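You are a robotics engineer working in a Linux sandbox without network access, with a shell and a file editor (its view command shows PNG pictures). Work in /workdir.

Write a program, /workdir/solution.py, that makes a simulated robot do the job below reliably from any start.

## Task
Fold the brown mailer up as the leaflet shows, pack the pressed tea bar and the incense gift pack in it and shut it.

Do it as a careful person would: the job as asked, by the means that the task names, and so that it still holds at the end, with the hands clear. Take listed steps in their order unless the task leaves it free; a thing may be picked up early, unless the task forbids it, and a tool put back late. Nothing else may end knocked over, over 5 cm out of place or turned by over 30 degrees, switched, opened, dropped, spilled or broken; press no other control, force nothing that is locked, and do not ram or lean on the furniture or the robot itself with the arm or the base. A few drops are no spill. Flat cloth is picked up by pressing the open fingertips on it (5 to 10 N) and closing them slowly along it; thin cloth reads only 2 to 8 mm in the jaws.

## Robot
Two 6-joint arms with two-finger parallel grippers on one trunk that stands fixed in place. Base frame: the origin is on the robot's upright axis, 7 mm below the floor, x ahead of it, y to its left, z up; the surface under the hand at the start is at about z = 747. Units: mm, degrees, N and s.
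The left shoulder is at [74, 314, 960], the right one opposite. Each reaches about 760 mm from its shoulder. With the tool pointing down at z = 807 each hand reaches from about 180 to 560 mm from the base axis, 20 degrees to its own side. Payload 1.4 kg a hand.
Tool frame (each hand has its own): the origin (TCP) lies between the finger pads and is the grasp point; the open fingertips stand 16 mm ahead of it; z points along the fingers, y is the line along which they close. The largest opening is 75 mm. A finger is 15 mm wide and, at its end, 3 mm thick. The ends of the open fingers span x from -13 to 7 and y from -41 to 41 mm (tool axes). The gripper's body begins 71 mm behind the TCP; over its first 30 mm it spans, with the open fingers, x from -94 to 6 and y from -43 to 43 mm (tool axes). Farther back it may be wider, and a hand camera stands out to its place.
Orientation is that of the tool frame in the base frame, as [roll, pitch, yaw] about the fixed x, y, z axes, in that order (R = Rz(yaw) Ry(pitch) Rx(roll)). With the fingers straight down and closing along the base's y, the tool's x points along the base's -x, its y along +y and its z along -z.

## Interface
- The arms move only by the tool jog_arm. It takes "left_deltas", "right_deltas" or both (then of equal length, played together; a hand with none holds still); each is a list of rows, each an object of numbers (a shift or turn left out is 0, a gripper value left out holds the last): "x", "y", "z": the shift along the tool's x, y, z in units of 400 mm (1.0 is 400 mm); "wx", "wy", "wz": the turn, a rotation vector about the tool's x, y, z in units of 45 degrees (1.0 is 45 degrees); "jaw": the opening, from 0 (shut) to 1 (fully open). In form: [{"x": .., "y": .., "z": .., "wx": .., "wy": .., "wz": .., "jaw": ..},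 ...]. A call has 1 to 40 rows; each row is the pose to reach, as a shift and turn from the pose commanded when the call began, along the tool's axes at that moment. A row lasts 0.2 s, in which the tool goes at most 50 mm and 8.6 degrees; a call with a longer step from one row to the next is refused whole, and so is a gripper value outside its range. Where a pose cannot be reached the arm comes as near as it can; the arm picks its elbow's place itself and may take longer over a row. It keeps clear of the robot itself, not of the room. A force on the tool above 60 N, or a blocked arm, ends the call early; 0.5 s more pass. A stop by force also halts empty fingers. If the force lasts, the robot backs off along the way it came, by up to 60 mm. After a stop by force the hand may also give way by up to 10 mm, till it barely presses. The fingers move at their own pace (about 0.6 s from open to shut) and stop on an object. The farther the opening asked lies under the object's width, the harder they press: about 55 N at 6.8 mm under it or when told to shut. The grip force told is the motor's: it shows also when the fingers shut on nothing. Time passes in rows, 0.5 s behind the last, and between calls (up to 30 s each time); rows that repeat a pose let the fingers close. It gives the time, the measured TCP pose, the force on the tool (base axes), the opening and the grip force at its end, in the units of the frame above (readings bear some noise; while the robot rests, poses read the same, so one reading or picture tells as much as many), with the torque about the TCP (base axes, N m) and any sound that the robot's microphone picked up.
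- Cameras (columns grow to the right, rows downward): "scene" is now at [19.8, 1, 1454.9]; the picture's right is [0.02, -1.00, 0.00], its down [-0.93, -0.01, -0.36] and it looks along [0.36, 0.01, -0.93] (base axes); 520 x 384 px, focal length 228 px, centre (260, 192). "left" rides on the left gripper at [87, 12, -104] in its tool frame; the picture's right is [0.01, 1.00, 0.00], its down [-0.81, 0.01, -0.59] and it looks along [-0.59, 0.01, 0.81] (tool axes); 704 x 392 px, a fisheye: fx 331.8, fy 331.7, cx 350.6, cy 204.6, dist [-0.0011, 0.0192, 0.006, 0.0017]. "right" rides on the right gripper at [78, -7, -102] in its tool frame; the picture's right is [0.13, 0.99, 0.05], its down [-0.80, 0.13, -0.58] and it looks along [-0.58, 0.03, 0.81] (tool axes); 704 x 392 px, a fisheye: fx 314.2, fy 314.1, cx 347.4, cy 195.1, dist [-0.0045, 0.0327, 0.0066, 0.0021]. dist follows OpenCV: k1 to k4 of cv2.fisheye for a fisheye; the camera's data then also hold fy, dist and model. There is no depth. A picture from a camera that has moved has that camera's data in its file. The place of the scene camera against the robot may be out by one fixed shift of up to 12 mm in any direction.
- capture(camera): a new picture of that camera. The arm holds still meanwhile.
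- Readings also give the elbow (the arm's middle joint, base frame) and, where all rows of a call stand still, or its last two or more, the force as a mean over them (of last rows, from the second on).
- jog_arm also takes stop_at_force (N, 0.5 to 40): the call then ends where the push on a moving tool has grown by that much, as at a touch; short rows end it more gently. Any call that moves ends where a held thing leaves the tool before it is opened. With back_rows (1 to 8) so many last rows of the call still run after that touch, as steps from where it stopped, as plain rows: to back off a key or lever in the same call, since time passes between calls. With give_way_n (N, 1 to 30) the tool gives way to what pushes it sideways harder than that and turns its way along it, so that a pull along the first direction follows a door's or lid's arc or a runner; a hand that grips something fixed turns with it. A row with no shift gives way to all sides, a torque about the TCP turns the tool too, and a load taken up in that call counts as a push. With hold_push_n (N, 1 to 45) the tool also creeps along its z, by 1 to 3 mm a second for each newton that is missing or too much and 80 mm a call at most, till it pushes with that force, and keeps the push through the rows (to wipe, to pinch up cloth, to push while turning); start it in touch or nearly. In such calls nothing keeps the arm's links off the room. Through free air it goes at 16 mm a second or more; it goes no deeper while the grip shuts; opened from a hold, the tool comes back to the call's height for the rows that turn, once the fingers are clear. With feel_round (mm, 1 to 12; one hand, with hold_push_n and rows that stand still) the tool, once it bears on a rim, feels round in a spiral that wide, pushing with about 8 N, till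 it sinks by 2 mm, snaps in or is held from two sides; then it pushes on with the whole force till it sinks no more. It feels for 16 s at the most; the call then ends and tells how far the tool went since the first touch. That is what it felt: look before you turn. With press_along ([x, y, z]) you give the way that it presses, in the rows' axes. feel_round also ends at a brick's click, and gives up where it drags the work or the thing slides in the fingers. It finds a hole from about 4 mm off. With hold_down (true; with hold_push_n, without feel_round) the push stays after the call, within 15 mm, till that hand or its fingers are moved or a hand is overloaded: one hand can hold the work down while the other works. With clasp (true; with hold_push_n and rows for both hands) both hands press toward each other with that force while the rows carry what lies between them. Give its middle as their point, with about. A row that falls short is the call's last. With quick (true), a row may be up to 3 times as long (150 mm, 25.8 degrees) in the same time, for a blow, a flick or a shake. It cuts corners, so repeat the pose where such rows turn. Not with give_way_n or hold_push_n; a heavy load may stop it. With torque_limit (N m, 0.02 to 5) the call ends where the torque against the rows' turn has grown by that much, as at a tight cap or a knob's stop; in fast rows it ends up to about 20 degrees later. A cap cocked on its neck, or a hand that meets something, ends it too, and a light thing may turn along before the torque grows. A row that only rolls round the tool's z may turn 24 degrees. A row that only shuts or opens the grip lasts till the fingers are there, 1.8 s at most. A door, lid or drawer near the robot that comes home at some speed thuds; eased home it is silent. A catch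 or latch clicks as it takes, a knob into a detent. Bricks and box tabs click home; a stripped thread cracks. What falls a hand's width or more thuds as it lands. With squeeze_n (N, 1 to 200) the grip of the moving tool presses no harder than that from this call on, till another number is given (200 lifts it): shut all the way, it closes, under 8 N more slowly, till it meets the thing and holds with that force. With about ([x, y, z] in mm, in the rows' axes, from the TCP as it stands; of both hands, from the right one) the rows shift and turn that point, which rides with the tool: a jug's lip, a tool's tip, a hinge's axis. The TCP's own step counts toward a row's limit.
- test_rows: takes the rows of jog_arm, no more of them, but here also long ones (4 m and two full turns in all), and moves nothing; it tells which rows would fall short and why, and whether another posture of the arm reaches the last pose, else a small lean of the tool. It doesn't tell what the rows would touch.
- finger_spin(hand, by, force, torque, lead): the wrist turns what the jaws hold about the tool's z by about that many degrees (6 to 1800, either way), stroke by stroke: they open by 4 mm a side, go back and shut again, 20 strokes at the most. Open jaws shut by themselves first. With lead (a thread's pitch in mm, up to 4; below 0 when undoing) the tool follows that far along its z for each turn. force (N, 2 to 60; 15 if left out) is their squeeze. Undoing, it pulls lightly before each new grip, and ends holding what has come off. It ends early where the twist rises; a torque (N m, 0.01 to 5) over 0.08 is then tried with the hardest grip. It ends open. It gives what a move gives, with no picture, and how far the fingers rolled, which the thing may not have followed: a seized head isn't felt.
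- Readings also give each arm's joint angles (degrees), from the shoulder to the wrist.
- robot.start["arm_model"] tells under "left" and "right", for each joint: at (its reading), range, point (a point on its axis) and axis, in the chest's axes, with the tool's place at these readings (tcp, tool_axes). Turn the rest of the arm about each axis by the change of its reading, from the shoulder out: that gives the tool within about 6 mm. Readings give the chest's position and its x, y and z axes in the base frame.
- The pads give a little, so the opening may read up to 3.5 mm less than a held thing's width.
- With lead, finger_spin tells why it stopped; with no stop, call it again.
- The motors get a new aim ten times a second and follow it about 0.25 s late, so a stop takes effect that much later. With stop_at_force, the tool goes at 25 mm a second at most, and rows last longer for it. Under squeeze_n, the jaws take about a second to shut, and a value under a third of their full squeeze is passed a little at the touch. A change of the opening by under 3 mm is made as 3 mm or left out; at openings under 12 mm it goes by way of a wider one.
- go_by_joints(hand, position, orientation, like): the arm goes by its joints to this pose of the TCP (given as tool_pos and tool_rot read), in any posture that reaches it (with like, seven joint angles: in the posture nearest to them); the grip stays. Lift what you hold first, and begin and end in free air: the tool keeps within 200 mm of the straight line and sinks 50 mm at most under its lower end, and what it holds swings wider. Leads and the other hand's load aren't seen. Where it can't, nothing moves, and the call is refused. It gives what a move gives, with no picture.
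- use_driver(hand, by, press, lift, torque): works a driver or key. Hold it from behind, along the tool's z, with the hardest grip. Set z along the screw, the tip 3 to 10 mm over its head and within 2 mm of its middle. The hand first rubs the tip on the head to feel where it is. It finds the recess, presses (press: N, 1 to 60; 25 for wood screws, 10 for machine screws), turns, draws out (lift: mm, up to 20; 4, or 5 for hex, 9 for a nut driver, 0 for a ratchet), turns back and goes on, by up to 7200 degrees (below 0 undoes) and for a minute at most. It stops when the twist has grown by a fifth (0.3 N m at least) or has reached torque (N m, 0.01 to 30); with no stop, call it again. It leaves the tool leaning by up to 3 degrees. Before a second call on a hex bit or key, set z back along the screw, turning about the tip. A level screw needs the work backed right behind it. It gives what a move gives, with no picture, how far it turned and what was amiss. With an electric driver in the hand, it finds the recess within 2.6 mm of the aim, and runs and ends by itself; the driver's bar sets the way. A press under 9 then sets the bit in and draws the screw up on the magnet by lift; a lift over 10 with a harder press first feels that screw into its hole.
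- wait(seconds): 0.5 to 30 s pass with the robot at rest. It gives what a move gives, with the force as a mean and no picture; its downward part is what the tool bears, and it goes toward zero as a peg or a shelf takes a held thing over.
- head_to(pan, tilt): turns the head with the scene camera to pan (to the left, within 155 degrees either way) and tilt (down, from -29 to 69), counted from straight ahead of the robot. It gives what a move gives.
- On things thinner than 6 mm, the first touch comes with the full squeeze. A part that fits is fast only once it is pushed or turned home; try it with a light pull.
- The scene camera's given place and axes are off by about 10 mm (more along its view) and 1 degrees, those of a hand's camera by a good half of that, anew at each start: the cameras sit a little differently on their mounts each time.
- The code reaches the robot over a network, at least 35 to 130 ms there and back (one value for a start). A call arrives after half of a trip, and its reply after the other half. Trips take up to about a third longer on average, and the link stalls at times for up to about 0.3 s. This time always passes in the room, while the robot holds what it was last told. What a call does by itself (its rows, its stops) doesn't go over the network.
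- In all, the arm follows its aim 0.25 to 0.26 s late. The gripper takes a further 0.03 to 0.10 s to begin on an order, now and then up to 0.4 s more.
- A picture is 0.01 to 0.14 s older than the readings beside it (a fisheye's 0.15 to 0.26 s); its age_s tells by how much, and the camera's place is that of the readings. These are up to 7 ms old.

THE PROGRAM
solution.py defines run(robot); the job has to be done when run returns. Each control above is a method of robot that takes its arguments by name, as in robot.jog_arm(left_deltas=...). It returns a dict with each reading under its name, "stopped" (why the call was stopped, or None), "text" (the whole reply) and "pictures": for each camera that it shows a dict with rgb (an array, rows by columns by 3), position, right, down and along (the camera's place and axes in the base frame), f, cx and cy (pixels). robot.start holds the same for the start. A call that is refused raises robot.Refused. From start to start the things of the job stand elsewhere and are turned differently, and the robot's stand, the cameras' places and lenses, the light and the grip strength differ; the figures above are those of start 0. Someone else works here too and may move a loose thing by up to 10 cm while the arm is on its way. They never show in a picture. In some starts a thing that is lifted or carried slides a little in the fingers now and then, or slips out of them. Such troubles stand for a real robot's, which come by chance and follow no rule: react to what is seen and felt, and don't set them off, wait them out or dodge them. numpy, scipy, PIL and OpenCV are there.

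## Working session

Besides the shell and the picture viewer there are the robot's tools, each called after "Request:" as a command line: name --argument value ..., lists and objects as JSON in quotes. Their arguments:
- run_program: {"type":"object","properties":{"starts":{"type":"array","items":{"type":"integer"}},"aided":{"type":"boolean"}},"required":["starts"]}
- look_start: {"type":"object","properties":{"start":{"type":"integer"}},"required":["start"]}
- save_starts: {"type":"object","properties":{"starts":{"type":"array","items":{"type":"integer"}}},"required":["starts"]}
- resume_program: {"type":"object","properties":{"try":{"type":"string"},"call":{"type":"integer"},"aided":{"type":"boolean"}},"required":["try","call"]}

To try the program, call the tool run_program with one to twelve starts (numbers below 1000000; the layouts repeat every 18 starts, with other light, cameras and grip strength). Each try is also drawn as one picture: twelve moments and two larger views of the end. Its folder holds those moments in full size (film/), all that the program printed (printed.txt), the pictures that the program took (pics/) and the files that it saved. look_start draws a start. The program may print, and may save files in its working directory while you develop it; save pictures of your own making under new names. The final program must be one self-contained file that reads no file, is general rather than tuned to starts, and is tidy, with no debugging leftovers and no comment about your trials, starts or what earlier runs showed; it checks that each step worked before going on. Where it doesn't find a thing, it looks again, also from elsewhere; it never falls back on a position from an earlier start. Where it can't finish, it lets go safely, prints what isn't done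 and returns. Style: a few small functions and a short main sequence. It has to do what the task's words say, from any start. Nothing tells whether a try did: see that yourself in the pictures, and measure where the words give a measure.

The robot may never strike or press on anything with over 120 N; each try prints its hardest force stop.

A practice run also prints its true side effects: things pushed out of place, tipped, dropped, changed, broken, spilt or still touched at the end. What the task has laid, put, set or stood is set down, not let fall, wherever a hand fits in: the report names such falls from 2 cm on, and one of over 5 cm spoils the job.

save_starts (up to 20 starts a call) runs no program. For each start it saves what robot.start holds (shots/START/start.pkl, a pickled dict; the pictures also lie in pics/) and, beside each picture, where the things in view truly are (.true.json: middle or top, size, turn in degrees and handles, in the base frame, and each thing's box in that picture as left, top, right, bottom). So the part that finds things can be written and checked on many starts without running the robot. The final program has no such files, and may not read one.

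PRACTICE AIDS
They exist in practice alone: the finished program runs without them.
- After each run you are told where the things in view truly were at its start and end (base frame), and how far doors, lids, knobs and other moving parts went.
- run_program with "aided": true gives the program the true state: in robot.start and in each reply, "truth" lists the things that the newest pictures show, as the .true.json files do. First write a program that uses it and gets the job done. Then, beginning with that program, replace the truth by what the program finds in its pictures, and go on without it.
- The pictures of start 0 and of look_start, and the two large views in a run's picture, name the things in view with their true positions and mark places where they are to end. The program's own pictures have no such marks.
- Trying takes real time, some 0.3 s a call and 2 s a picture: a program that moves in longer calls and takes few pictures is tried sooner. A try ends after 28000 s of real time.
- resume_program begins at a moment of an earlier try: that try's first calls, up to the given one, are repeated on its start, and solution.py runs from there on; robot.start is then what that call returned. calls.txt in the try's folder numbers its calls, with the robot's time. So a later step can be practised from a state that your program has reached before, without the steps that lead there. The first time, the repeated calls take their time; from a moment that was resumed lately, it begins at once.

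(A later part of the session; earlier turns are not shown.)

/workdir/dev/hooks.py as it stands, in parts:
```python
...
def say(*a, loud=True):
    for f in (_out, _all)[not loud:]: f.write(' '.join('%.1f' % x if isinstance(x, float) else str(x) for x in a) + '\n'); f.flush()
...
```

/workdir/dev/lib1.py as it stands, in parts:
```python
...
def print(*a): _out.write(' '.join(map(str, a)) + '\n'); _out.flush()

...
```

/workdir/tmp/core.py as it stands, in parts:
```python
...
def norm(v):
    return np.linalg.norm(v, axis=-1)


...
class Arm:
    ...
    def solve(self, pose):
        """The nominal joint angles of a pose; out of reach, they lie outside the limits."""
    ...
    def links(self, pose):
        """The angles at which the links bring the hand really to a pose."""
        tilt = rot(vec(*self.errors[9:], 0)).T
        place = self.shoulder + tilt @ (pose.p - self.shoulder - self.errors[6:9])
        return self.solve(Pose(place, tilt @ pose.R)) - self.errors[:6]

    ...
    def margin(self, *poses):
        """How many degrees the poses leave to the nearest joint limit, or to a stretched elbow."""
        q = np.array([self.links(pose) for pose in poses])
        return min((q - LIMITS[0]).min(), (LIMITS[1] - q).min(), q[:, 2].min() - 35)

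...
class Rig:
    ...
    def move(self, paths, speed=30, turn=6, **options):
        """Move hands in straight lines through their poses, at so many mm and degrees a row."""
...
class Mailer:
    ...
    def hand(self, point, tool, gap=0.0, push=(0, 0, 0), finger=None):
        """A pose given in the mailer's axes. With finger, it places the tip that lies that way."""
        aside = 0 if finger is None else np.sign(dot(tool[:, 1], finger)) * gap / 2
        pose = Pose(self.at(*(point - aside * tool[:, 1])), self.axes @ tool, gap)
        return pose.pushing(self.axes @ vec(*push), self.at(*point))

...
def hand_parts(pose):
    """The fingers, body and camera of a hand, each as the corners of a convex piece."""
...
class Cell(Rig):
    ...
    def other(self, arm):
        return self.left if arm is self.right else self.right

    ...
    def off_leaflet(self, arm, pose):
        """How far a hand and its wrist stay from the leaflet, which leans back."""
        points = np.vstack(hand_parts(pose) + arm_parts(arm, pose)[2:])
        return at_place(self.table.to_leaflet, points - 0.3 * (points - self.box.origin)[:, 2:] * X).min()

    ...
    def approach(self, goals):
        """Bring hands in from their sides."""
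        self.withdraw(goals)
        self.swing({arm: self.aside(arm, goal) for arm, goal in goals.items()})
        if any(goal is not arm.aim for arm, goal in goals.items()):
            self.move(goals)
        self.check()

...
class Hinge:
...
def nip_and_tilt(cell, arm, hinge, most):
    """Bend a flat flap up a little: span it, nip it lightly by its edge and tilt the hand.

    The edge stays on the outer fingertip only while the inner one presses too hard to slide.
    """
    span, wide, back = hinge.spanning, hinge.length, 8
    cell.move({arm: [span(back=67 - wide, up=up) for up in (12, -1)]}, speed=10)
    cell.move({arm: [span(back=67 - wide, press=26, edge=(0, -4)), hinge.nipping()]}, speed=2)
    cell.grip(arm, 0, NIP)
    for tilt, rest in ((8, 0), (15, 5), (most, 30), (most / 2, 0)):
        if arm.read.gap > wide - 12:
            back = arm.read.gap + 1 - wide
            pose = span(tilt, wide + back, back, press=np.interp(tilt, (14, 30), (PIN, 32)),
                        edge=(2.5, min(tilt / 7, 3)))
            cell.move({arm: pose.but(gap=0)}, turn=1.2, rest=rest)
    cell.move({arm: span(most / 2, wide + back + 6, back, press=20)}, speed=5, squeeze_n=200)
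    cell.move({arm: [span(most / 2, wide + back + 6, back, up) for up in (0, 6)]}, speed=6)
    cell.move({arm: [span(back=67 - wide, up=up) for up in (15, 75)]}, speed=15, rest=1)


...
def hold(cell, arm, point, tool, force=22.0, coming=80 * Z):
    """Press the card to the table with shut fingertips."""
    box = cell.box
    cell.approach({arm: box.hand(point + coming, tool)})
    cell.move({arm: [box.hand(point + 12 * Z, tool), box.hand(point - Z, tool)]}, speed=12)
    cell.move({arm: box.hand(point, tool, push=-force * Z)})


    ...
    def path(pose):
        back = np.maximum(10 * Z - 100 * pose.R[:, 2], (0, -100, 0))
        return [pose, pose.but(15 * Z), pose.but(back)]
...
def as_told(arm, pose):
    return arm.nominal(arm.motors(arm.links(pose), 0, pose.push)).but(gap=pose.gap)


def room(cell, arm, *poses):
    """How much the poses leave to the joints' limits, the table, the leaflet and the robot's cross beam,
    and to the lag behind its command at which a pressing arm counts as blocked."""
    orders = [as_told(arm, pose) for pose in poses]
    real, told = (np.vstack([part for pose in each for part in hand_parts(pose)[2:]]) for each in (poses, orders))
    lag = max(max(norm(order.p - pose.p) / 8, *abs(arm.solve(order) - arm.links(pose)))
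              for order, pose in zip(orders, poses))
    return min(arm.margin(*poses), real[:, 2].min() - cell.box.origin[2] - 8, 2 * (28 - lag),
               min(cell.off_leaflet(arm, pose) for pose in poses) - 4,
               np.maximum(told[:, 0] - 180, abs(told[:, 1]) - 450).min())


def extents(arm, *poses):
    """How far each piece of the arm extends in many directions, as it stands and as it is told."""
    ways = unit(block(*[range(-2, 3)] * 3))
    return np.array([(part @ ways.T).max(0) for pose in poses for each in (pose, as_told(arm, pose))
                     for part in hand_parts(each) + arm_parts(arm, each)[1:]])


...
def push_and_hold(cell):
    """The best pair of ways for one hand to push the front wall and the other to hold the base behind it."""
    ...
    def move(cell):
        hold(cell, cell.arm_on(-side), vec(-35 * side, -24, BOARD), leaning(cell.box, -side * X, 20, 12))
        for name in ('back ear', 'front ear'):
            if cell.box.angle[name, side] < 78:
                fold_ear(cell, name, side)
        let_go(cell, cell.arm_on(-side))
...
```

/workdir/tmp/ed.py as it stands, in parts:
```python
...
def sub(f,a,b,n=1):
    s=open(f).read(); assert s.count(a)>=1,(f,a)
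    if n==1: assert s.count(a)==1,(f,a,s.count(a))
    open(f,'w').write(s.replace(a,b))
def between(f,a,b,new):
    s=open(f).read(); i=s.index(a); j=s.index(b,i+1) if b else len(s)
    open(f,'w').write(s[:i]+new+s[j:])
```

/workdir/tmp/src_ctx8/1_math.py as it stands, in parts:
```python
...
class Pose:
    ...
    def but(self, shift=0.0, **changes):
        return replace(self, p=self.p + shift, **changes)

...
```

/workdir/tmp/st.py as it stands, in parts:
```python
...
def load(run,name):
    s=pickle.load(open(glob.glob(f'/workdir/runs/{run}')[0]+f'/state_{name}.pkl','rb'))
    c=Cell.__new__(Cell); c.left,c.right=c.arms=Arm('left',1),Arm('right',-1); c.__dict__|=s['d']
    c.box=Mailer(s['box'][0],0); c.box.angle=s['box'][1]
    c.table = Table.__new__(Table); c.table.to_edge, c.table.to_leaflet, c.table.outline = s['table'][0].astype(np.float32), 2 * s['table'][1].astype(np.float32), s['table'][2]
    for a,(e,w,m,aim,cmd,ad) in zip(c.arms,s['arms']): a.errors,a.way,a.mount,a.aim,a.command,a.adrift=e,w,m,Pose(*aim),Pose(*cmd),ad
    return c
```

```bash
cd /workdir && cp -r src tmp/src_ctx9a; for d in runs/069_*; do echo $d; grep -h "END\|packed at\|MISHAP\|Error\|NO EST" $d/out.txt | cut -c1-220; done
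```

```text
runs/069_start30
MISHAP stopped in row 10 (left hand): the arm was blocked (hand on something outside); the commanded pose is now the measured one
MISHAP stopped in row 6 (left hand): the force on the tool passed its limit at 60 N (the readings are from after the stop); the commanded pose is now the measured one
packed at [-16.1  36.2   0. ]
packed at [ 18.2 -14.4   0. ]
END 706 | true F=89 B=91 Lid=91 Tk=88 Rfe=90 Rbe=90 Ro=90 Rt=91 Ri=89 Rw=89 Lfe=90 Lbe=90 Lo=90 Lt=92 Li=87 Lw=90
runs/069_start33
packed at [13.7 33.3  0. ]
packed at [-17.2 -13.1   0. ]
END 666 | true F=89 B=91 Lid=91 Tk=88 Rfe=90 Rbe=90 Ro=90 Rt=90 Ri=89 Rw=89 Lfe=90 Lbe=90 Lo=90 Lt=90 Li=89 Lw=89
runs/069_start34
MISHAP the pressed tea bar is not in the hand
packed at [-18.   37.7   0. ]
packed at [ 16.3 -11.    0. ]
END 683 | true F=89 B=91 Lid=91 Tk=88 Rfe=90 Rbe=90 Ro=90 Rt=91 Ri=88 Rw=89 Lfe=90 Lbe=90 Lo=90 Lt=90 Li=89 Lw=89
runs/069_start48
MISHAP stopped in row 10 (left hand): the arm was blocked (hand on something outside); the commanded pose is now the measured one
packed at [-15.9  26.8   0. ]
packed at [ 17.2 -13.9   0. ]
END 638 | true F=89 B=91 Lid=91 Tk=88 Rfe=90 Rbe=90 Ro=90 Rt=90 Ri=89 Rw=89 Lfe=90 Lbe=90 Lo=90 Lt=92 Li=87 Lw=89
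runs/069_start51
packed at [14.3 28.7  0. ]
packed at [-17.1 -13.2   0. ]
END 662 | true F=89 B=91 Lid=91 Tk=88 Rfe=90 Rbe=90 Ro=90 Rt=90 Ri=89 Rw=89 Lfe=90 Lbe=90 Lo=90 Lt=90 Li=89 Lw=90
runs/069_start52
MISHAP stopped in row 5 (left hand): the force on the tool passed its limit at 60 N (the readings are from after the stop); the commanded pose is now the measured one
packed at [-13.6  22.2   0. ]
packed at [ 19.3 -14.6   0. ]
END 707 | true F=89 B=91 Lid=91 Tk=88 Rfe=90 Rbe=90 Ro=90 Rt=90 Ri=89 Rw=90 Lfe=90 Lbe=90 Lo=90 Lt=90 Li=90 Lw=89
```

```bash
cd /workdir && for s in 30 48 52 34; do echo == $s; grep -n -B6 -A2 "MISHAP" runs/069_start$s/out.txt | cut -c1-230; done
```

```text
== 30
27-  glance 507 [-1.4  6.9  0. ] 19.1 ('F', 16, 16)
28-  glance 506 [-0.   4.2  0. ] 19.5 ('F', 21, 20)
29-  look 137 pics 40 (736, [0, 6, 0]) [ 403.7 -247.1] 19 err [-3.3 -1.1] 0.3  | true F=20
30-> raise_front @137
31-push right 75.0 -1 8 9 hold 20.0 [ 0.4 -0.4 -0.9] [0.9 0.1 0.4] -1.8 gap 20
32-142 l[18.4 29.3  7.7] F[-1  6  2] g0.0/44 | M(409, -248, 750, 20, 0) stopped in row 10 (left hand): the arm was blocked (hand on something outside); the commanded pose is now the measured one
33:MISHAP stopped in row 10 (left hand): the arm was blocked (hand on something outside); the commanded pose is now the measured one
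34-  look 153 pics 44 (734, [0, 0, 0]) [ 400.7 -244.4] 19 err [-4.3 -1.4] -0.6  | true 
35-> raise_front @153
--
43-MARK side 208
44-> raise_back @208
45-  glance 386 [-0.9 -1.   0. ] -0.4 ('Tk', 9, 10)
46-  look 239 pics 66 (744, [0, 0, 0]) [362.1 -46. ] -3 err [-3.9 -2. ] 0.1  | true F=76 Tk=7
47-> raise_back @239
48-250 l[-33.4 255.3   9.2] F[1 1 5] g57.7/0 | Tk=5 Lid=-3 B=-1 M(365, -60, 761, -3, 1) stopped in row 6 (left hand): the force on the tool passed its limit at 60 N (the readings are from after the stop); the commanded pose is now
49:MISHAP stopped in row 6 (left hand): the force on the tool passed its limit at 60 N (the readings are from after the stop); the commanded pose is now the measured one
50-  look 260 pics 70 (719, [0, 0, 0]) [359. -66.] -3 err [-4. -2.] 0.2  | true Tk=13
51-> raise_back @260
== 48
26-  glance 458 [ 0.7 -0.3  0. ] 19.0 ('F', 7, 8)
27-  glance 454 [-0.1 -0.2  0. ] 19.0 ('F', 21, 21)
28-  look 124 pics 38 (739, [0, 0, 0]) [ 405.5 -258.3] 19 err [-2.5 -1.3] -0.3  | true F=21
29-> raise_front @124
30-push right 75.0 -1 8 9 hold 0.0 [ 0.4 -0.4 -0.9] [0.9 0.1 0.4] -1.8 gap 26
31-129 l[-2.7 27.9  7.9] F[0 6 1] g0.0/44 | M(408, -257, 750, 19, 0) stopped in row 10 (left hand): the arm was blocked (hand on something outside); the commanded pose is now the measured one
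32:MISHAP stopped in row 10 (left hand): the arm was blocked (hand on something outside); the commanded pose is now the measured one
33-  look 140 pics 42 (734, [0, 0, 0]) [ 404.3 -257.3] 19 err [-2.7 -1.3] -0.4  | true 
34-> raise_front @140
== 52
38-  look 184 pics 52 (620, [0, 0, 0]) [415.7 -18.9] -1 err [-1.3 -0.9] -0.1  | true F=48
39-> overfold_front @184
40-  look 204 pics 57 (585, [0, 0, 0]) [415.2 -18.8] -1 err [-1.8 -0.8] -0.2 Rfe=6 | true F=80
41-MARK side 205
42-> raise_back @205
43-215 l[-36.3 248.4   8.2] F[0 0 2] g45.5/0 | Tk=5 Lid=-1 Lw=1 F=79 M(416, -26, 744, -1, 1) stopped in row 5 (left hand): the force on the tool passed its limit at 60 N (the readings are from after the stop); the commanded pose i
44:MISHAP stopped in row 5 (left hand): the force on the tool passed its limit at 60 N (the readings are from after the stop); the commanded pose is now the measured one
45-  look 225 pics 61 (570, [0, 0, 0]) [413.9 -30.5] -1 err [-1.1 -0.5] 0.2 Rfe=8 | true Tk=6
46-> raise_back @225
== 34
8-   gap 41.5
9-   closer Good(middle=array([ 491.5, -469.6,  745.1]), way=array([0.4, 0.9, 0. ]), length=81.77415466308594, width=39.14025115966797)
10-> put_aside pressed tea bar right 0 @49
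11-aside [ 364.  -480.   752.1] [-1.  0.  0.]
12-51 r[327.4  -4.   29.8] F[ 1  3 -1] g19.4/0 |  stopped in row 1 (right hand): the held thing left the tool; the commanded pose is now the measured one
13-   gap 0.0
14:MISHAP the pressed tea bar is not in the hand
15-pick pressed tea bar right Good(middle=array([ 488.7, -465.6,  745.1]), way=array([-0.4, -0.9, -0. ]), length=78.96469116210938, width=32.31184768676758) 0 33.3
16-   closer Good(middle=array([ 491.9, -469.8,  745.1]), way=array([0.4, 0.9, 0. ]), length=81.82269287109375, width=37.49794387817383)
```

```bash
cd /workdir && ./a 069_start30 239 275 | cut -c1-200; echo; ./a 069_start52 205 240 | cut -c1-200; sed -n 34,42p runs/069_start30/out.txt | cut -c1-200;  sed -n 33,40p runs/069_start48/out.txt | cut -c1-200
```

```text
240 l[-26.9 245.4 75.4] F[-1 1 1] g74.8/0 | 
242 l[-27. 241.8 -0.9] F[1 0 1] g74.8/0 | 
243 l[-33.4 246. -10.8] F[2 -2 33] g66.1/16 | M(366, -43, 750, -3, 0)
244 l[-38.2 243.2 -9.7] F[2 0 33] g65.8/15 | 
245 l[-39.1 242.9 -5.1] F[1 3 36] g65.2/12 | Tk=16
246 l[-38.8 242.6 -0.4] F[1 3 36] g64.4/16 | Tk=25
247 l[-33.8 240.2 15.7] F[0 5 28] g60.5/10 | Tk=45
248 l[-33.8 240.2 15.7] F[1 4 27] g60.5/10 | 
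249 l[-36.9 243. 0. ] F[2 0 32] g61.6/17 | Tk=26
250 l[-33.4 255.3 9.2] F[1 1 5] g57.7/0 | Tk=5 Lid=-3 B=-1 M(365, -60, 761, -3, 1) stopped in row 6 (left hand): the force on the tool passed its limit at 60 N (the readings are from after the stop); 
MISHAP stopped in row 6 (left hand): the force on the tool passed its limit at 60 N (the readings are from after the stop); the commanded pose is now the measured one
251 l[-28.5 252.8 10.5] F[3 0 3] g65.8/0 | Tk=6 M(363, -64, 751, -3, 1)
252 l[-34.7 239.3 75.4] F[1 0 0] g65.8/0 | Tk=13 Lid=-1 M(363, -64, 750, -3, 1)
253 r[15.4 -241. 153.1] F[1 0 -1] g74.8/0 | 
254 r[15.6 -254.5 222.7] F[-1 0 -1] g74.8/0 | 
255 | 
256 | 
257 l[-5.8 299.7 150.2] F[1 0 0] g74.8/0 r[23.3 -258.5 147.3] F[1 0 0] g74.8/0 | 
 look 260 pics 70 (719, [0, 0, 0]) [359. -66.] -3 err [-4. -2.] 0.2 | true Tk=13
> raise_back @260
261 l[-27.3 246.4 73.9] F[-1 0 0] g74.8/0 | 
263 r[-16.7 -201.9 80. ] F[2 0 0] g0.0/42 | 
264 r[-26.9 -9.8 82.5] F[-2 -1 1] g0.0/41 | 
266 r[-27.9 -8.3 3.9] F[-1 -1 4] g0.0/42 | B=0 M(363, -64, 749, -3, 0)
267 r[-27.6 -11.5 1. ] F[0 0 22] g0.0/42 | 
268 l[-27. 282.9 70.5] F[0 0 0] g0.0/44 | 
270 l[-25.4 103.5 54.9] F[0 3 -2] g0.0/44 | Lid=5 B=52 Tk=19
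271 l[-23.5 37.3 41.5] F[-2 7 2] g0.0/45 | B=113 Lid=-4 Tk=16
272 | 
273 l[-27.2 87.9 37.3] F[0 0 1] g0.0/44 | B=62 Lid=-1
274 r[-25.6 -49.7 102.7] F[0 0 -1] g0.0/42 | 
275 l[-31.1 199. 77.1] F[-2 -2 0] g0.0/44 r[-16.3 -201.3 99.6] F[-2 0 -1] g0.0/42 | 

205 | 
MARK side 205
> raise_back @205
206 l[-26.9 246.8 73.4] F[2 0 2] g75.1/0 | 
208 l[-26.9 241.8 2.1] F[1 -1 6] g74.7/0 | 
209 l[-32. 243.6 -5.9] F[-1 0 39] g66.6/18 | M(417, -15, 743, -1, 0)
210 l[-40.4 242.3 -4.1] F[-2 2 41] g66.6/17 | 
211 l[-40.9 242.5 -0.1] F[-2 6 43] g66.2/14 | Tk=8
212 l[-40.7 242.9 5. ] F[-2 6 44] g65.5/11 | Tk=17
213 l[-38.3 241.7 7.5] F[-1 5 39] g65.1/16 | Tk=21
214 l[-40.1 240.9 0.5] F[0 3 40] g65.9/18 | Tk=10
215 l[-36.3 248.4 8.2] F[0 0 2] g45.5/0 | Tk=5 Lid=-1 Lw=1 F=79 M(416, -26, 744, -1, 1) stopped in row 5 (left hand): the force on the tool passed its limit at 60 N (the readings are from after the st
MISHAP stopped in row 5 (left hand): the force on the tool passed its limit at 60 N (the readings are from after the stop); the commanded pose is now the measured one
216 l[-30.1 248.1 7.2] F[3 0 1] g53.6/0 | M(415, -30, 744, -1, 1)
217 l[-32.3 241.3 74.7] F[-1 1 -2] g53.6/0 | Tk=6 M(415, -30, 744, -1, 0)
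218 r[14.7 -260. 150.2] F[0 -1 -1] g75.1/0 | 
219 r[15.1 -272.9 218.2] F[0 1 -1] g75.1/0 | 
220 | 
221 | 
222 l[5. 300.2 151.7] F[0 0 -1] g74.4/0 r[15.1 -259.5 146.4] F[1 0 1] g75.1/0 | 
 look 225 pics 61 (570, [0, 0, 0]) [413.9 -30.5] -1 err [-1.1 -0.5] 0.2 Rfe=8 | true Tk=6
> raise_back @225
226 l[-25.5 245.3 73.3] F[0 0 1] g74.4/0 | 
228 l[-26. 241.8 1.9] F[0 0 6] g74.4/0 | 
229 l[-31.1 244.1 -5.9] F[0 0 42] g66.2/14 | Lid=0 M(416, -27, 743, -1, 0)
230 l[-39.5 242.7 -4.2] F[0 2 41] g66.2/12 | 
231 l[-40.1 242.9 -0.3] F[-3 6 42] g65.5/10 | Tk=13
232 l[-39.4 242.7 4.9] F[-3 5 42] g64.8/15 | Tk=23
233 l[-36.9 241.2 14. ] F[-2 5 34] g63.3/13 | Tk=37
234 l[-37.8 241.2 3. ] F[0 3 41] g64.8/19 | Tk=21
235 l[-33.1 247.9 9.7] F[0 1 21] g69.9/0 | Tk=19 M(416, -31, 743, -1, 0)
236 l[-30.4 244.5 14.2] F[0 -1 -2] g70.3/0 | 
237 l[-25.2 241.6 74.9] F[-1 0 -1] g74.7/0 | 
 glance 364 [0.1 -1.7 0. ] -1.0 ('Tk', 17, 19)
240 r[-23.4 -201.6 80.7] F[0 0 1] g0.0/44 | 
  look 153 pics 44 (734, [0, 0, 0]) [ 400.7 -244.4] 19 err [-4.3 -1.4] -0.6  | true 
> raise_front @153
push right 75.0 -1 8 9 hold 20.0 [ 0.4 -0.4 -0.9] [0.9 0.1 0.4] -1.3 gap 20
  look 172 pics 49 (764, [0, 2, 0]) [ 397. -236.] 26 err [-4. -1.] -0.3 F=6 | true F=47
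MARK front 173
carry right [-25, -1] 11
  look 186 pics 53 (736, [0, 0, 0]) [355.6 -26.6] -0 err [-4.4 -1.6] -0.3  | true F=51
> overfold_front @186
  look 207 pics 58 (715, [0, 0, 0]) [355.8 -26.2] -0 err [-4.2 -1.2] -0.2  | true F=80
  look 140 pics 42 (734, [0, 0, 0]) [ 404.3 -257.3] 19 err [-2.7 -1.3] -0.4  | true 
> raise_front @140
push right 75.0 -1 8 9 hold 0.0 [ 0.4 -0.4 -0.9] [0.9 0.1 0.4] -1.8 gap 26
  look 159 pics 47 (793, [0, 0, 0]) [ 401.8 -253.5] 21 err [-2.2 -1.5] -0.4 F=4 | true F=57
MARK front 160
carry right [-25, -1] 11
  look 173 pics 51 (703, [0, 0, 0]) [354.5 -39.7] 1 err [-2.5 -0.7] 0.5  | true 
> overfold_front @173
```

```bash
cd /workdir && cat tmp/st.py; cat > tmp/q1.py <<'E'
exec(open('tmp/st.py').read())
c=load('069_start48','room')
c.box.angle['front']=21
arm,hinge,lean,point,tool=push_and_hold(c)
h=c.other(arm)
for f in (26,24,22,20):
    pose=c.box.hand(point,tool,push=-f*Z); o=as_told(h,pose)
    print(f, norm(o.p-pose.p), h.solve(o)-h.links(pose), h.links(pose), h.margin(pose), room(c,h,pose))
E
python3 tmp/q1.py; ./a 069_start48 124 150 | cut -c1-160
```

```text
import pickle,glob,sys,numpy as np
sys.path.insert(0,'/workdir/tmp')
exec(open('/workdir/tmp/core.py').read())
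np.set_printoptions(precision=1,suppress=True,linewidth=200)
say=print
def load(run,name):
    s=pickle.load(open(glob.glob(f'/workdir/runs/{run}')[0]+f'/state_{name}.pkl','rb'))
    c=Cell.__new__(Cell); c.left,c.right=c.arms=Arm('left',1),Arm('right',-1); c.__dict__|=s['d']
    c.box=Mailer(s['box'][0],0); c.box.angle=s['box'][1]
    c.table = Table.__new__(Table); c.table.to_edge, c.table.to_leaflet, c.table.outline = s['table'][0].astype(np.float32), 2 * s['table'][1].astype(np.float32), s['table'][2]
    for a,(e,w,m,aim,cmd,ad) in zip(c.arms,s['arms']): a.errors,a.way,a.mount,a.aim,a.command,a.adrift=e,w,m,Pose(*aim),Pose(*cmd),ad
    return c
push right 75.0 -1 8 9 hold 0.0 [ 0.4 -0.4 -0.9] [0.9 0.1 0.4] -1.7449621930027632 gap 26
26 230.97984877201105 [  0.   11.3   6.6  18.6 -14.8   3. ] [ 68.1  72.5  47.3  32.9 108.7 -99.3] 12.262342743348349 -1.7449621930027632
24 213.412796697151 [  0.   10.4   6.1  17.1 -13.7   2.8] [ 68.1  72.5  47.3  32.9 108.7 -99.3] 12.262342743348349 2.6468008257122477
22 195.57360429869084 [  0.    9.6   5.6  15.6 -12.5   2.6] [ 68.1  72.5  47.3  32.9 108.7 -99.3] 12.262342743348349 7.10659892532729
20 177.4821345831558 [ -0.    8.7   5.1  14.1 -11.4   2.3] [ 68.1  72.5  47.3  32.9 108.7 -99.3] 12.262342743348349 11.629466354211047
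125 l[52.7 196.2 80.8] F[1 -4 -1] g0.0/45 | 
126 l[-0.8 32.2 85.8] F[0 7 0] g0.0/45 | 
128 l[-1.2 31.4 7.7] F[-1 2 2] g0.0/44 | M(408, -257, 749, 19, 0)
129 l[-2.7 27.9 7.9] F[0 6 1] g0.0/44 | M(408, -257, 750, 19, 0) stopped in row 10 (left hand): the arm was blocked (hand on something outside); the commanded p
MISHAP stopped in row 10 (left hand): the arm was blocked (hand on something outside); the commanded pose is now the measured one
130 l[-6.8 25.7 10.1] F[1 -5 0] g8.0/0 | M(408, -257, 749, 19, 0)
131 l[-22.8 52.7 58.1] F[0 -6 -2] g8.0/0 | M(407, -256, 750, 19, 0)
132 r[-157.5 -220.5 151.2] F[1 0 0] g75.0/0 | 
133 r[-253.3 -73.6 218.3] F[-1 -2 1] g75.0/0 | 
134 l[30.3 205.3 69.4] F[0 -3 -1] g8.0/0 r[-254.1 -73.1 217.9] F[0 -2 0] g75.0/0 | 
135 | 
136 | 
137 l[99.4 282. 148.4] F[0 2 -1] g74.5/0 r[-155.4 -224.3 148. ] F[-1 2 1] g75.0/0 | 
 look 140 pics 42 (734, [0, 0, 0]) [404.3 -257.3] 19 err [-2.7 -1.3] -0.4 | true 
> raise_front @140
push right 75.0 -1 8 9 hold 0.0 [0.4 -0.4 -0.9] [0.9 0.1 0.4] -1.8 gap 26
141 l[52.9 196.3 80. ] F[1 -3 0] g0.0/40 | 
142 l[1.5 30.8 84.8] F[0 5 0] g0.0/40 | 
144 l[-0.2 31.6 8.1] F[1 2 1] g0.0/39 | M(407, -256, 749, 19, 0)
145 l[-9.6 36.4 -10.1] F[0 -2 23] g0.0/40 | 
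146 r[29.5 -221.5 78.8] F[-5 3 -1] g75.0/0 | 
147 r[74.3 -80.8 75.9] F[0 0 0] g75.0/0 | 
149 r[74.3 -81. 5.1] F[0 0 1] g75.0/0 | 
150 r[73. -24.2 37.7] F[0 -7 2] g35.5/3 | F=98 M(404, -252, 749, 20, 0)
```

```bash
cd /workdir && cat tmp/dry.py; sed -n '/^class Table/,$p' src/4_vision.py
```

```text
import sys; sys.path[:0]=['dev','tmp']
from geo import *
from m3 import start_view
import core,inspect
from scipy.spatial import cKDTree
VERB=len(sys.argv)>2
core.say=(lambda *a:print('   ',*a)) if VERB else (lambda *a:print('   ',*a) if a[0] in('places','MISHAP','shove','pry','push') else None); core.snap=core.mark=lambda *a:None
FEET=[((577,241),(640,-175)),((619,200),(626,-210)),((685,112),(735,-305)),((650,95),(608,-322)),((626,402),(668,-14)),((598,385),(735,0)),((634,-49),(463,-433)),((640,262),(689,-154)),((633,228),(598,-185)),((685,-80),(647,-514)),((692,252),(755,-157)),((703,157),(843,-220)),((622,101),(675,-350)),((710,182),(762,-238)),((647,-77),(619,-500)),((605,402),(622,-35)),((797,105),(818,-315)),((696,175),(745,-245))]
def tent(k,z):
    a,b=[vec(*p,z) for p in FEET[k]]; n=np.cross(unit(a-b),Z)
    return ConvexHull(vec(a,b,a+193*n,b+193*n,a+96*n+265*Z,b+96*n+265*Z)).equations
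def pts(parts):
    return np.vstack([(p[:,None]*s+p[None]*(1-s)).reshape(-1,3) for p in parts for s in (0,.25,.5)])
def armpts(a,pose):
    return np.vstack([np.linspace(p[:27],p[27:54],6).reshape(-1,3) for p in arm_parts(a,pose)[1:]])
class Rob:
    class Refused(Exception): pass
class Dry(Cell):
    def __init__(s,k):
        T=truth(k); m=T['brown mailer']; z=m['foot_top_z'][0]; s.robot=Rob; s.clicks=0
        s.left,s.right=s.arms=(L,R); s.box=Mailer((*m['centre'][:2],z),m['yaw']); s.log={}; s.untouched=False
        for a in s.arms: a.aim=a.read=s.rest_pose(a)
        v=start_view(pickle.load(open(f'shots/{k}/start.pkl','rb'))); v.doubt=vec(10,10,14,1,1,1); fit(s.box,[v],doubts(),(45,30,20,12,6,4,3)); s.v=v
        s.tent=tent(k,z); s.k=k
        s.goods={n:Good(vec(*T[n]['centre'][:2],z),rot(T[n]['yaw']*Z)@X,*T[n]['size'][:2]) for n in (TEA,INCENSE)}
    def view(s,arm=None): return s.v
    def put(s,name,key,val):
        d=s.log.setdefault(name,{}); d[key]=min(d.get(key,(999,'')),(val,s.info))
    def play(s,tracks,**k):
        names=[f.function for f in inspect.stack(0)]
        name='/'.join(n for n in names[::-1] if n not in("follow","play",'move','swing','approach','grip','<module>','<lambda>','fold','job') and not n.startswith(('fold_front_','close_sides','fold_ears','fold_wings','pack','make_room')))
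        for row in zip(*tracks.values()):
            P={a:a.aim for a in s.arms}
            for a,(q,aim) in zip(tracks,row):
                a.aim=aim; a.read=aim.but(gap=aim.gap or (45 if any(n in names for n in('pick','set_down','lay_in','put_aside')) else 64 if 'pry' in names else 9)); P[a]=a.nominal(q).but(gap=a.read.gap)
                s.info=f'{a.name[0]}{P[a].p.round().astype(int)} f{norm(aim.push[:3]):.0f} {names[1]}'
                s.put(name,'margin',min((q-LIMITS[0]).min(),(LIMITS[1]-q).min(),q[2]-30))
                o=a.order(q,np.zeros(6),aim); H=pts(hand_parts(o)); s.put(name,'beam',norm(np.maximum(np.maximum(vec(0,-420,830)-H,H-vec(178,420,890)),0)).min())
                qq=a.solve(o); s.put(name,'cmd',min((qq-LIMITS[0]).min(),(LIMITS[1]-qq).min()))
                H=np.r_[pts(hand_parts(P[a])),armpts(a,P[a])]
                s.put(name,'leaflet',(H@s.tent[:,:3].T+s.tent[:,3]).max(1).min()); s.put(name,'wall',600-abs(H[:,1]).max())
                if not any(n in names for n in('pick','set_down','lay_in','put_aside')):
                    for g in s.goods.values():
                        l=(H-g.middle)@np.c_[g.way,np.cross(Z,g.way),Z]; s.put(name,'good',(abs(l)-(g.length/2,g.width/2,17)).max(1).min())
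            if norm(P[L].p-P[R].p)<330:
                A,B=[np.r_[pts(hand_parts(P[a])),armpts(a,P[a])] for a in s.arms]; s.put(name,'arms',cKDTree(A).query(B,distance_upper_bound=60)[0].min())
    def wait(s,t): s.clicks+=1
    def follow(s,stages,limit=0,**k):
        for st in stages: s.move(st,**k)
    def glance(s,arm,folds): s.box=s.box.folded(folds)
    def check(s): pass
    def back_off(s): raise Trouble('mishap')
    def find_blank(s): raise StopIteration
    def look(s,expected=()):
        Cell.look(s,expected); s.untouched=False
core.estimate=lambda views,m,e,t:m.folded(e)
core.find_good=lambda v,n,z:c.goods[n]
_sd=core.set_down
def set_down(cell,arm,name,path):
    _sd(cell,arm,name,path); cell.goods[name]=replace(cell.goods[name],middle=vec(*path[-1].p[:2],cell.box.origin[2]),way=unit(path[-1].R[:,0]*(1,1,0)))
core.set_down=set_down
_sh=core.shove
def shove(cell):
    _sh(cell); cell.box.origin[0]+=25*np.sign(380-cell.box.at(0,-80,0)[0])
core.shove=shove
_w=core.way_to
def way_to(*a):
    r=_w(*a)
    if inspect.stack(0)[1].function=='carry':
      for b in r:
        H=b.outline(); c.put('blank','leaflet',(H@c.tent[:,:3].T+c.tent[:,3]).max(1).min())
    return r
core.way_to=way_to
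LIM=dict(margin=0,cmd=.2,beam=1,leaflet=20,wall=-120,good=10,arms=12)
def job(k):
    global c
    c=Dry(k); print('LAYOUT',k)
    try: c.survey(FIRST_LOOKS+MORE_LOOKS)
    except StopIteration: pass
    c.survey=c.find_blank=c.note=lambda *a:None; Rob.head_to=lambda **k:None
    T0=Table(c.v,c.box); G=np.dstack([GROUND,np.full(GROUND.shape[:2],c.box.origin[2]+1)]); T0.to_edge=T0.to_edge+200*(k in(8,16)); T0.to_leaflet=distance_to((G@c.tent[:,:3].T+c.tent[:,3]).max(2)<0); core.Table=lambda *a:T0
    try:
        for n,f in STEPS[:STOP]: f(c)
    except Trouble as e: print('  TROUBLE',n,e)
    for n,d in c.log.items():
        bad=' '.join(f'{k}:{v:.0f}({i})' for k,(v,i) in d.items() if v<LIM[k])
        if bad: print('  ',n,bad)
import os
STOP=int(os.environ.get('STOP',99))
for k in eval(sys.argv[1]): job(k)
class Table:
    """The free table top: its outline, and maps of the distances to its edge and to the leaflet."""

    def __init__(self, view, mailer):
        view.learn_colours(mailer)
        height, apart = mailer.origin[2], footprint(mailer)
        (card, shown), (light, _) = (view.from_above(image, height) for image in (view.card, view.rgb.min(2)))
        bare = distance_to(distance_to(~shown | (abs(card) > 0.24)) > 6) <= 6
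        _, labels, sizes, _ = cv2.connectedComponentsWithStats(np.uint8(bare | (apart < 16)))
        hull = cv2.convexHull(np.argwhere((bare & (labels == 1 + sizes[1:, 4].argmax())).T))
        top = cv2.fillConvexPoly(np.zeros(bare.shape, np.uint8), hull, 1)
        pale = shown & ~bare & (apart > 12) & (GROUND[..., 0] > 400) & (light > 1.3 * np.median(light[apart == 0]))
        pale = cv2.morphologyEx(np.uint8(pale), cv2.MORPH_CLOSE, np.ones((3, 3)))
        leaflet = cv2.fillPoly(0 * pale, [patch for patch in patches(pale) if cv2.contourArea(patch) > 400], 1)
        self.to_edge, self.to_leaflet = distance_to(top == 0), distance_to(leaflet)
        outline = GROUND[0, 0] + CELL * max(patches(top & (self.to_leaflet > 8)), key=cv2.contourArea)[:, 0]
        self.outline = np.c_[outline, np.full(len(outline), height)]

    def place_near(self, ideal, *needs):
        """The place nearest to the ideal one that best meets needs of (distance map, distance)."""
        short = sum((least - distances).clip(0) for distances, least in needs)
        return GROUND.reshape(-1, 2)[(norm(GROUND - ideal) + 3 * short).argmin()].astype(float)


def find_mount(view, gap):
    """Correct a hand camera's place in its tool's axes, from the outline of the open fingers."""
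    points, ways = [], []
    for side in (1, -1):
        corners = (FINGER + Y * gap / 2) * (1, side, 1)
        for a, b, count in zip(corners, corners[1:], (12, 3, 2, 8, 10)):
            points += list(np.linspace(a, b, count + 2)[1:-1])
            ways += [side * unit(b - a)] * count
    points, ways = np.array(points), np.array(ways)
    outward = unit(np.cross(ways, points - view.eye))
    light = view.rgb.max(2)
    shifts = block(*[np.arange(-19.2, 19.3, 1.6)] * 3)
    pixels, across = view.project(points - shifts[:, None]), view.across(points, ways, outward)[1]
    smooth = cv2.GaussianBlur(np.log(light + 14), (0, 0), 1.5)
    scores = np.tanh(4 * (sample(smooth, pixels + 3 * across) - sample(smooth, pixels - 3 * across)))
    eye, turn, change = view.eye, view.axes, np.r_[shifts[scores.mean(1).argmax()], 0, 0, 0]

    def misses(change, goals=0.0):
        view.eye, view.axes = eye + change[:3], turn @ rot(change[3:])
        return np.r_[dot(view.project(points) - goals, across) / 0.4, change / vec(5, 5, 5, 0.4, 0.4, 0.4)]
    for reach in (5, 3, 2):
        misses(change)
        offsets = np.arange(-reach - 1, reach + 1.01, 0.125)
        lines = view.project(points)[:, None] + across[:, None] * offsets[:, None]
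        values = sample(light, lines)
        goals = lines[np.arange(len(lines)), 8 + (values[:, 16:] - values[:, :-16]).argmax(1)]
        change = least_squares(misses, change, args=(goals,), loss='cauchy', f_scale=reach).x
    return eye + change[:3], turn @ rot(change[3:])
```

View /workdir/runs/069_start51/film.png

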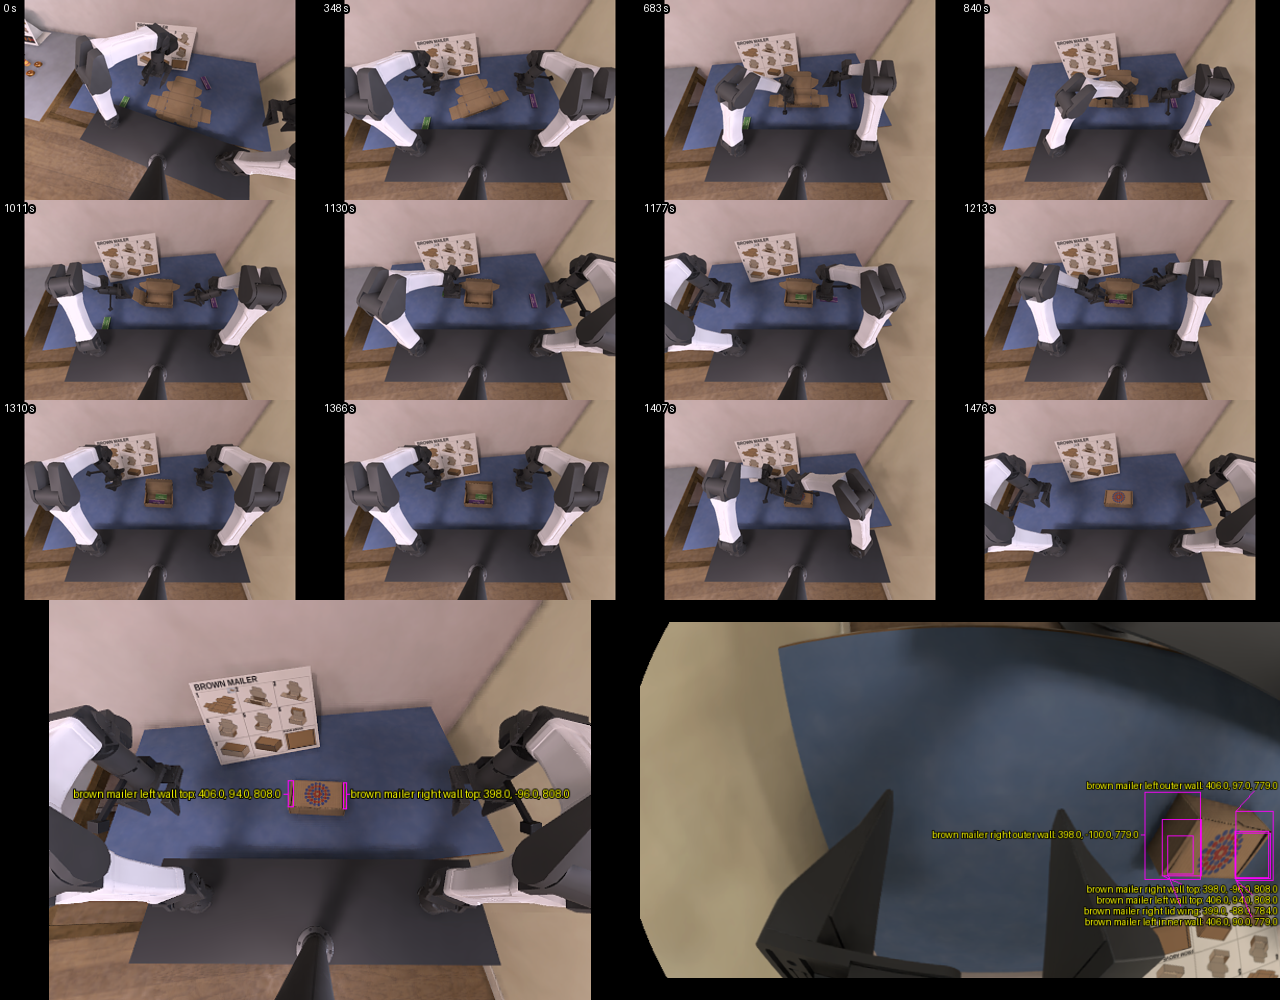

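```bash
cd /workdir && cat > tmp/e1.py <<'E'
import sys; sys.path.insert(0,'tmp')
from ed import *
sub(M, "    cell.move({arm: span(most / 2, wide + back + 6, back, press=20)}, speed=5, squeeze_n=200)\n",
 "    arm.aim = arm.aim.but(gap=arm.read.gap + 3)\n    cell.move({arm: span(most / 2, wide + back + 6, back, press=20)}, speed=5, squeeze_n=200)\n")
between(M, "def room(cell, arm, *poses):", "def extents", '''def strain(arm, pose):
    """How far a pressing arm lags behind its command, as a share of what it may without counting as blocked."""
    order = as_told(arm, pose)
    return max(norm(order.p - pose.p) / 200, *abs(arm.solve(order) - arm.links(pose)) / 25)


def room(cell, arm, *poses):
    """How much the poses leave to the arm's limits, the table, the leaflet and the robot's cross beam."""
    orders = [as_told(arm, pose) for pose in poses]
    real, told = (np.vstack([part for pose in each for part in hand_parts(pose)[2:]]) for each in (poses, orders))
    return min(arm.margin(*poses), 56 - 50 * max(strain(arm, pose) for pose in poses),
               real[:, 2].min() - cell.box.origin[2] - 8,
               min(cell.off_leaflet(arm, pose) for pose in poses) - 4,
               np.maximum(told[:, 0] - 180, abs(told[:, 1]) - 450).min())


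''')
sub(M, '''    box = cell.box
    cell.approach({arm: box.hand(point + coming, tool)})
''', '''    box = cell.box
    say('   strain', '%.2f' % strain(arm, box.hand(point, tool, push=-force * Z)), force)  #DEV
    force /= max(strain(arm, box.hand(point, tool, push=-force * Z)), 1)
    cell.approach({arm: box.hand(point + coming, tool)})
''')
E
python3 tmp/e1.py && ./mk full && python3 tmp/dry.py "[12,3]" v | grep strain | sort | uniq -c; cat src/1_math.py src/3_mailer.py
```

```text
      2        strain 0.53 22.0
      4        strain 0.54 22.0
      4        strain 0.65 20
      1        strain 0.65 26
      1        strain 0.71 22.0
      1        strain 0.72 22.0
      1        strain 1.16 26
"""Fold a roll-end mailer from its flat blank, pack two small cartons in it and shut it.

Millimetres, degrees and newtons throughout. The mailer's own axes are u (to its right),
v (toward its lid) and z (up from the table), from the middle of its base.
"""
import itertools
import math
import re
from contextlib import contextmanager
from dataclasses import dataclass, field, replace

import cv2
import numpy as np
from scipy.optimize import least_squares
from scipy.spatial.transform import Rotation

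# ---------------------------------------------------------------- geometry

X, Y, Z = np.eye(3)


class Trouble(Exception):
    """A step cannot be done, or did not work."""


def vec(*numbers):
    return np.array(numbers, float)


def norm(v):
    return np.linalg.norm(v, axis=-1)


def unit(v):
    v = np.asarray(v, float)
    return v / (norm(v)[..., None] + 1e-12)


def dot(a, b):
    return (a * b).sum(-1)


def sind(angle):
    return math.sin(math.radians(angle))


def cosd(angle):
    return math.cos(math.radians(angle))


def atan2d(y, x):
    return math.degrees(math.atan2(y, x))


def wrap(angle, period=360):
    return (angle + period / 2) % period - period / 2


def rot(turn):
    """The matrix of a rotation vector."""
    return cv2.Rodrigues(np.radians(np.asarray(turn, float)))[0]


def turn_of(matrix):
    return Rotation.from_matrix(matrix).as_rotvec(degrees=True)


def axes(fingers, camera):
    """Tool axes from where the fingers point and the side on which the camera rides."""
    z = unit(fingers)
    x = unit(camera - z * dot(z, np.asarray(camera)))
    return np.c_[x, np.cross(z, x), z]


@dataclass(frozen=True)
class Pose:
    """A hand: the point between its fingertips, its axes, its opening, and the force
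    and torque (N m, about that point) with which it pushes."""
    p: np.ndarray
    R: np.ndarray
    gap: float = 75.0
    push: np.ndarray = field(default_factory=lambda: np.zeros(6))

    def but(self, shift=0.0, **changes):
        return replace(self, p=self.p + shift, **changes)

    def pushing(self, force, point):
        return self.but(push=self.push + np.r_[force, np.cross(point - self.p, force) / 1000])

    def toward(self, other, share):
        return Pose(self.p + share * (other.p - self.p),
                    self.R @ rot(share * turn_of(self.R.T @ other.R)),
                    self.gap + share * (other.gap - self.gap),
                    self.push + share * (other.push - self.push))

    def steps_to(self, other, shift, turn):
        return math.ceil(max(norm(other.p - self.p) / shift,
                             norm(turn_of(self.R.T @ other.R)) / turn, 1))


# ---------------------------------------------------------------- the mailer

BOARD = 3.0
MIDDLE, RADIUS = vec(0, 42, 0), 242.0  # the circle round the flat blank


def mirrored(half):
    return half + [(-u, v) for u, v in half[::-1]]


def cutting_pattern():
    """For each panel: its parent, a point on its crease, the way it extends, and its outline."""
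    ear = [(94.9, 57.5), (140, 57.5), (144, 61), (144, 96.5), (119, 110), (94.9, 111.5)]
    panels = {
        'base': (None, (0, 0), (0, 1), mirrored([(98.4, -54), (98.4, 54)])),
        'front': ('base', (0, -54), (0, -1),
                  mirrored([(4, -103.8), (8.7, -108), (10, -113), (94.9, -113), (94.9, -54)])),
        'back': ('base', (0, 54), (0, 1), mirrored([(94.9, 54), (94.9, 113)])),
        'lid': ('back', (0, 113), (0, 1), mirrored([(86.8, 113), (86.8, 217.6)])),
        'tuck': ('lid', (0, 217.6), (0, 1),
                 mirrored([(82.3, 217.6), (82.3, 252), (79.7, 261), (73, 268), (64, 271)])),
    }
    for side in (1, -1):
        for name, parent, u, outline in (
                ('front ear', 'front', 94.9, [(u, -v) for u, v in ear[::-1]]),
                ('back ear', 'back', 94.9, ear),
                ('outer', 'base', 98.4, [(98.4, -55.5), (157.3, -55.5), (157.3, 55.5), (98.4, 55.5)]),
                ('top', ('outer', side), 157.3, [(157.3, -52), (164.2, -52), (164.2, 52), (157.3, 52)]),
                ('inner', ('top', side), 164.2,
                 [(164.2, -52), (221, -48.5), (221, -39), (224, -37), (224, -20), (221, -18), (221, 18),
                  (224, 20), (224, 37), (221, 39), (221, 48.5), (164.2, 52)]),
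                ('wing', 'lid', 86.8,
                 [(86.8, 116), (100, 119.5), (112, 129), (124.5, 143), (137, 162), (137, 195), (86.8, 212)])):
            panels[name, side] = (parent, (side * u, 0), (side, 0),
                                  [(side * a, b) for a, b in outline[::side]])
    return panels


PANELS = cutting_pattern()
NAMES = list(PANELS)


def panel_map():
    """A picture of the flat blank, two pixels to the millimetre, that holds each panel's number."""
    picture = np.full((1200, 1200), 255, np.uint8)
    for number, (_, _, _, outline) in enumerate(PANELS.values()):
        cv2.fillPoly(picture, [np.round(2 * vec(*outline) + 600).astype(np.int32)], number)
    return picture


def rim_samples(step=4.0):
    """Points along all rims and creases, with their directions and their panels' numbers."""
    found = []
    for number, (_, _, _, outline) in enumerate(PANELS.values()):
        corners = np.c_[outline, np.full(len(outline), BOARD / 2)]
        for a, b in zip(corners, np.roll(corners, -1, 0)):
            count = int(norm(b - a) / step)
            found += [(a + (b - a) * (k + 0.5) / count, unit(b - a), number) for k in range(count)]
    return [np.array(column) for column in zip(*found)]


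def carries(crease, panel):
    return panel is not None and (panel == crease or carries(crease, PANELS[panel][0]))


PANEL_MAP = panel_map()
RIM, RIM_WAY, RIM_PANEL = rim_samples()
CARRIED = np.array([[carries(crease, panel) for crease in NAMES] for panel in NAMES])


class Mailer:
    """Where the mailer is and how far each crease is folded; the angle of 'base' is its yaw."""

    def __init__(self, origin, yaw):
        self.origin = vec(*origin)
        self.angle = dict.fromkeys(NAMES, 0.0) | {'base': yaw}

    def folded(self, angles=()):
        other = Mailer(self.origin, 0)
        other.angle = self.angle | dict(angles)
        return other

    @property
    def axes(self):
        return rot(self.angle['base'] * Z)

    @property
    def near(self):
        """The one of its own axes that points toward the robot."""
        return rot(-90 * round(self.angle['base'] / 90) * Z) @ -X

    def placed(self, middle, yaw):
        """The same mailer with the middle of its blank elsewhere."""
        other = self.folded({'base': yaw})
        other.origin = vec(*middle[:2], self.origin[2]) - other.axes @ MIDDLE
        return other

    def at(self, u, v, z):
        return self.origin + self.axes @ vec(u, v, z)

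    def frames(self):
        """For each panel the turn and shift that take points of the flat blank into the room."""
        frames = {'base': (self.axes, self.origin)}
        for name, (parent, crease, way, _) in list(PANELS.items())[1:]:
            turn, shift = frames[parent]
            pivot, fold = vec(*crease, BOARD / 2), rot(self.angle[name] * vec(way[1], -way[0], 0))
            frames[name] = turn @ fold, shift + turn @ (pivot - fold @ pivot)
        return frames

    def on(self, panel, u, v, z=BOARD / 2):
        """Where a point of the flat blank is now, in the mailer's axes."""
        turn, shift = self.frames()[panel]
        return self.axes.T @ (shift + turn @ vec(u, v, z) - self.origin)

    def hand(self, point, tool, gap=0.0, push=(0, 0, 0), finger=None):
        """A pose given in the mailer's axes. With finger, it places the tip that lies that way."""
        aside = 0 if finger is None else np.sign(dot(tool[:, 1], finger)) * gap / 2
        pose = Pose(self.at(*(point - aside * tool[:, 1])), self.axes @ tool, gap)
        return pose.pushing(self.axes @ vec(*push), self.at(*point))

    def depth(self, eye, rays):
        """How far along each ray the card is met first (infinite for none)."""
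        nearest = np.full(rays.shape[:-1], np.inf)
        for number, (turn, shift) in enumerate(self.frames().values()):
            start, way = (eye - shift) @ turn, rays @ turn
            for face in (0, BOARD):
                far = (face - start[2]) / (way[..., 2] + 1e-9)
                cell = (2 * (start[:2] + far[..., None] * way[..., :2]) + 600.5).clip(0, 1199).astype(int)
                met = (PANEL_MAP[cell[..., 1], cell[..., 0]] == number) & (far > 0)
                nearest = np.where(met, np.minimum(nearest, far), nearest)
        return nearest

    def outline(self):
        turns, shifts = (np.array(column)[RIM_PANEL] for column in zip(*self.frames().values()))
        return shifts + np.einsum('nij,nj->ni', turns, RIM)

    def rims(self):
        """The rim points in the room: places, directions, panel normals, and motion per unknown."""
        turns, shifts = map(np.array, zip(*self.frames().values()))
        creases = np.array([(*panel[1], BOARD / 2) for panel in PANELS.values()])
        spindles = np.array([Z] + [(way[1], -way[0], 0) for _, _, way, _ in list(PANELS.values())[1:]])
        pivots = shifts + np.einsum('nij,nj->ni', turns, creases)
        spindles = np.radians(np.einsum('nij,nj->ni', turns, spindles))
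        turns, points = turns[RIM_PANEL], self.outline()
        by_angle = np.cross(spindles, points[:, None] - pivots) * CARRIED[RIM_PANEL][..., None]
        motion = np.concatenate([np.tile(np.eye(3), (len(points), 1, 1)), by_angle], 1)
        return points, np.einsum('nij,nj->ni', turns, RIM_WAY), turns[:, :, 2], motion
```

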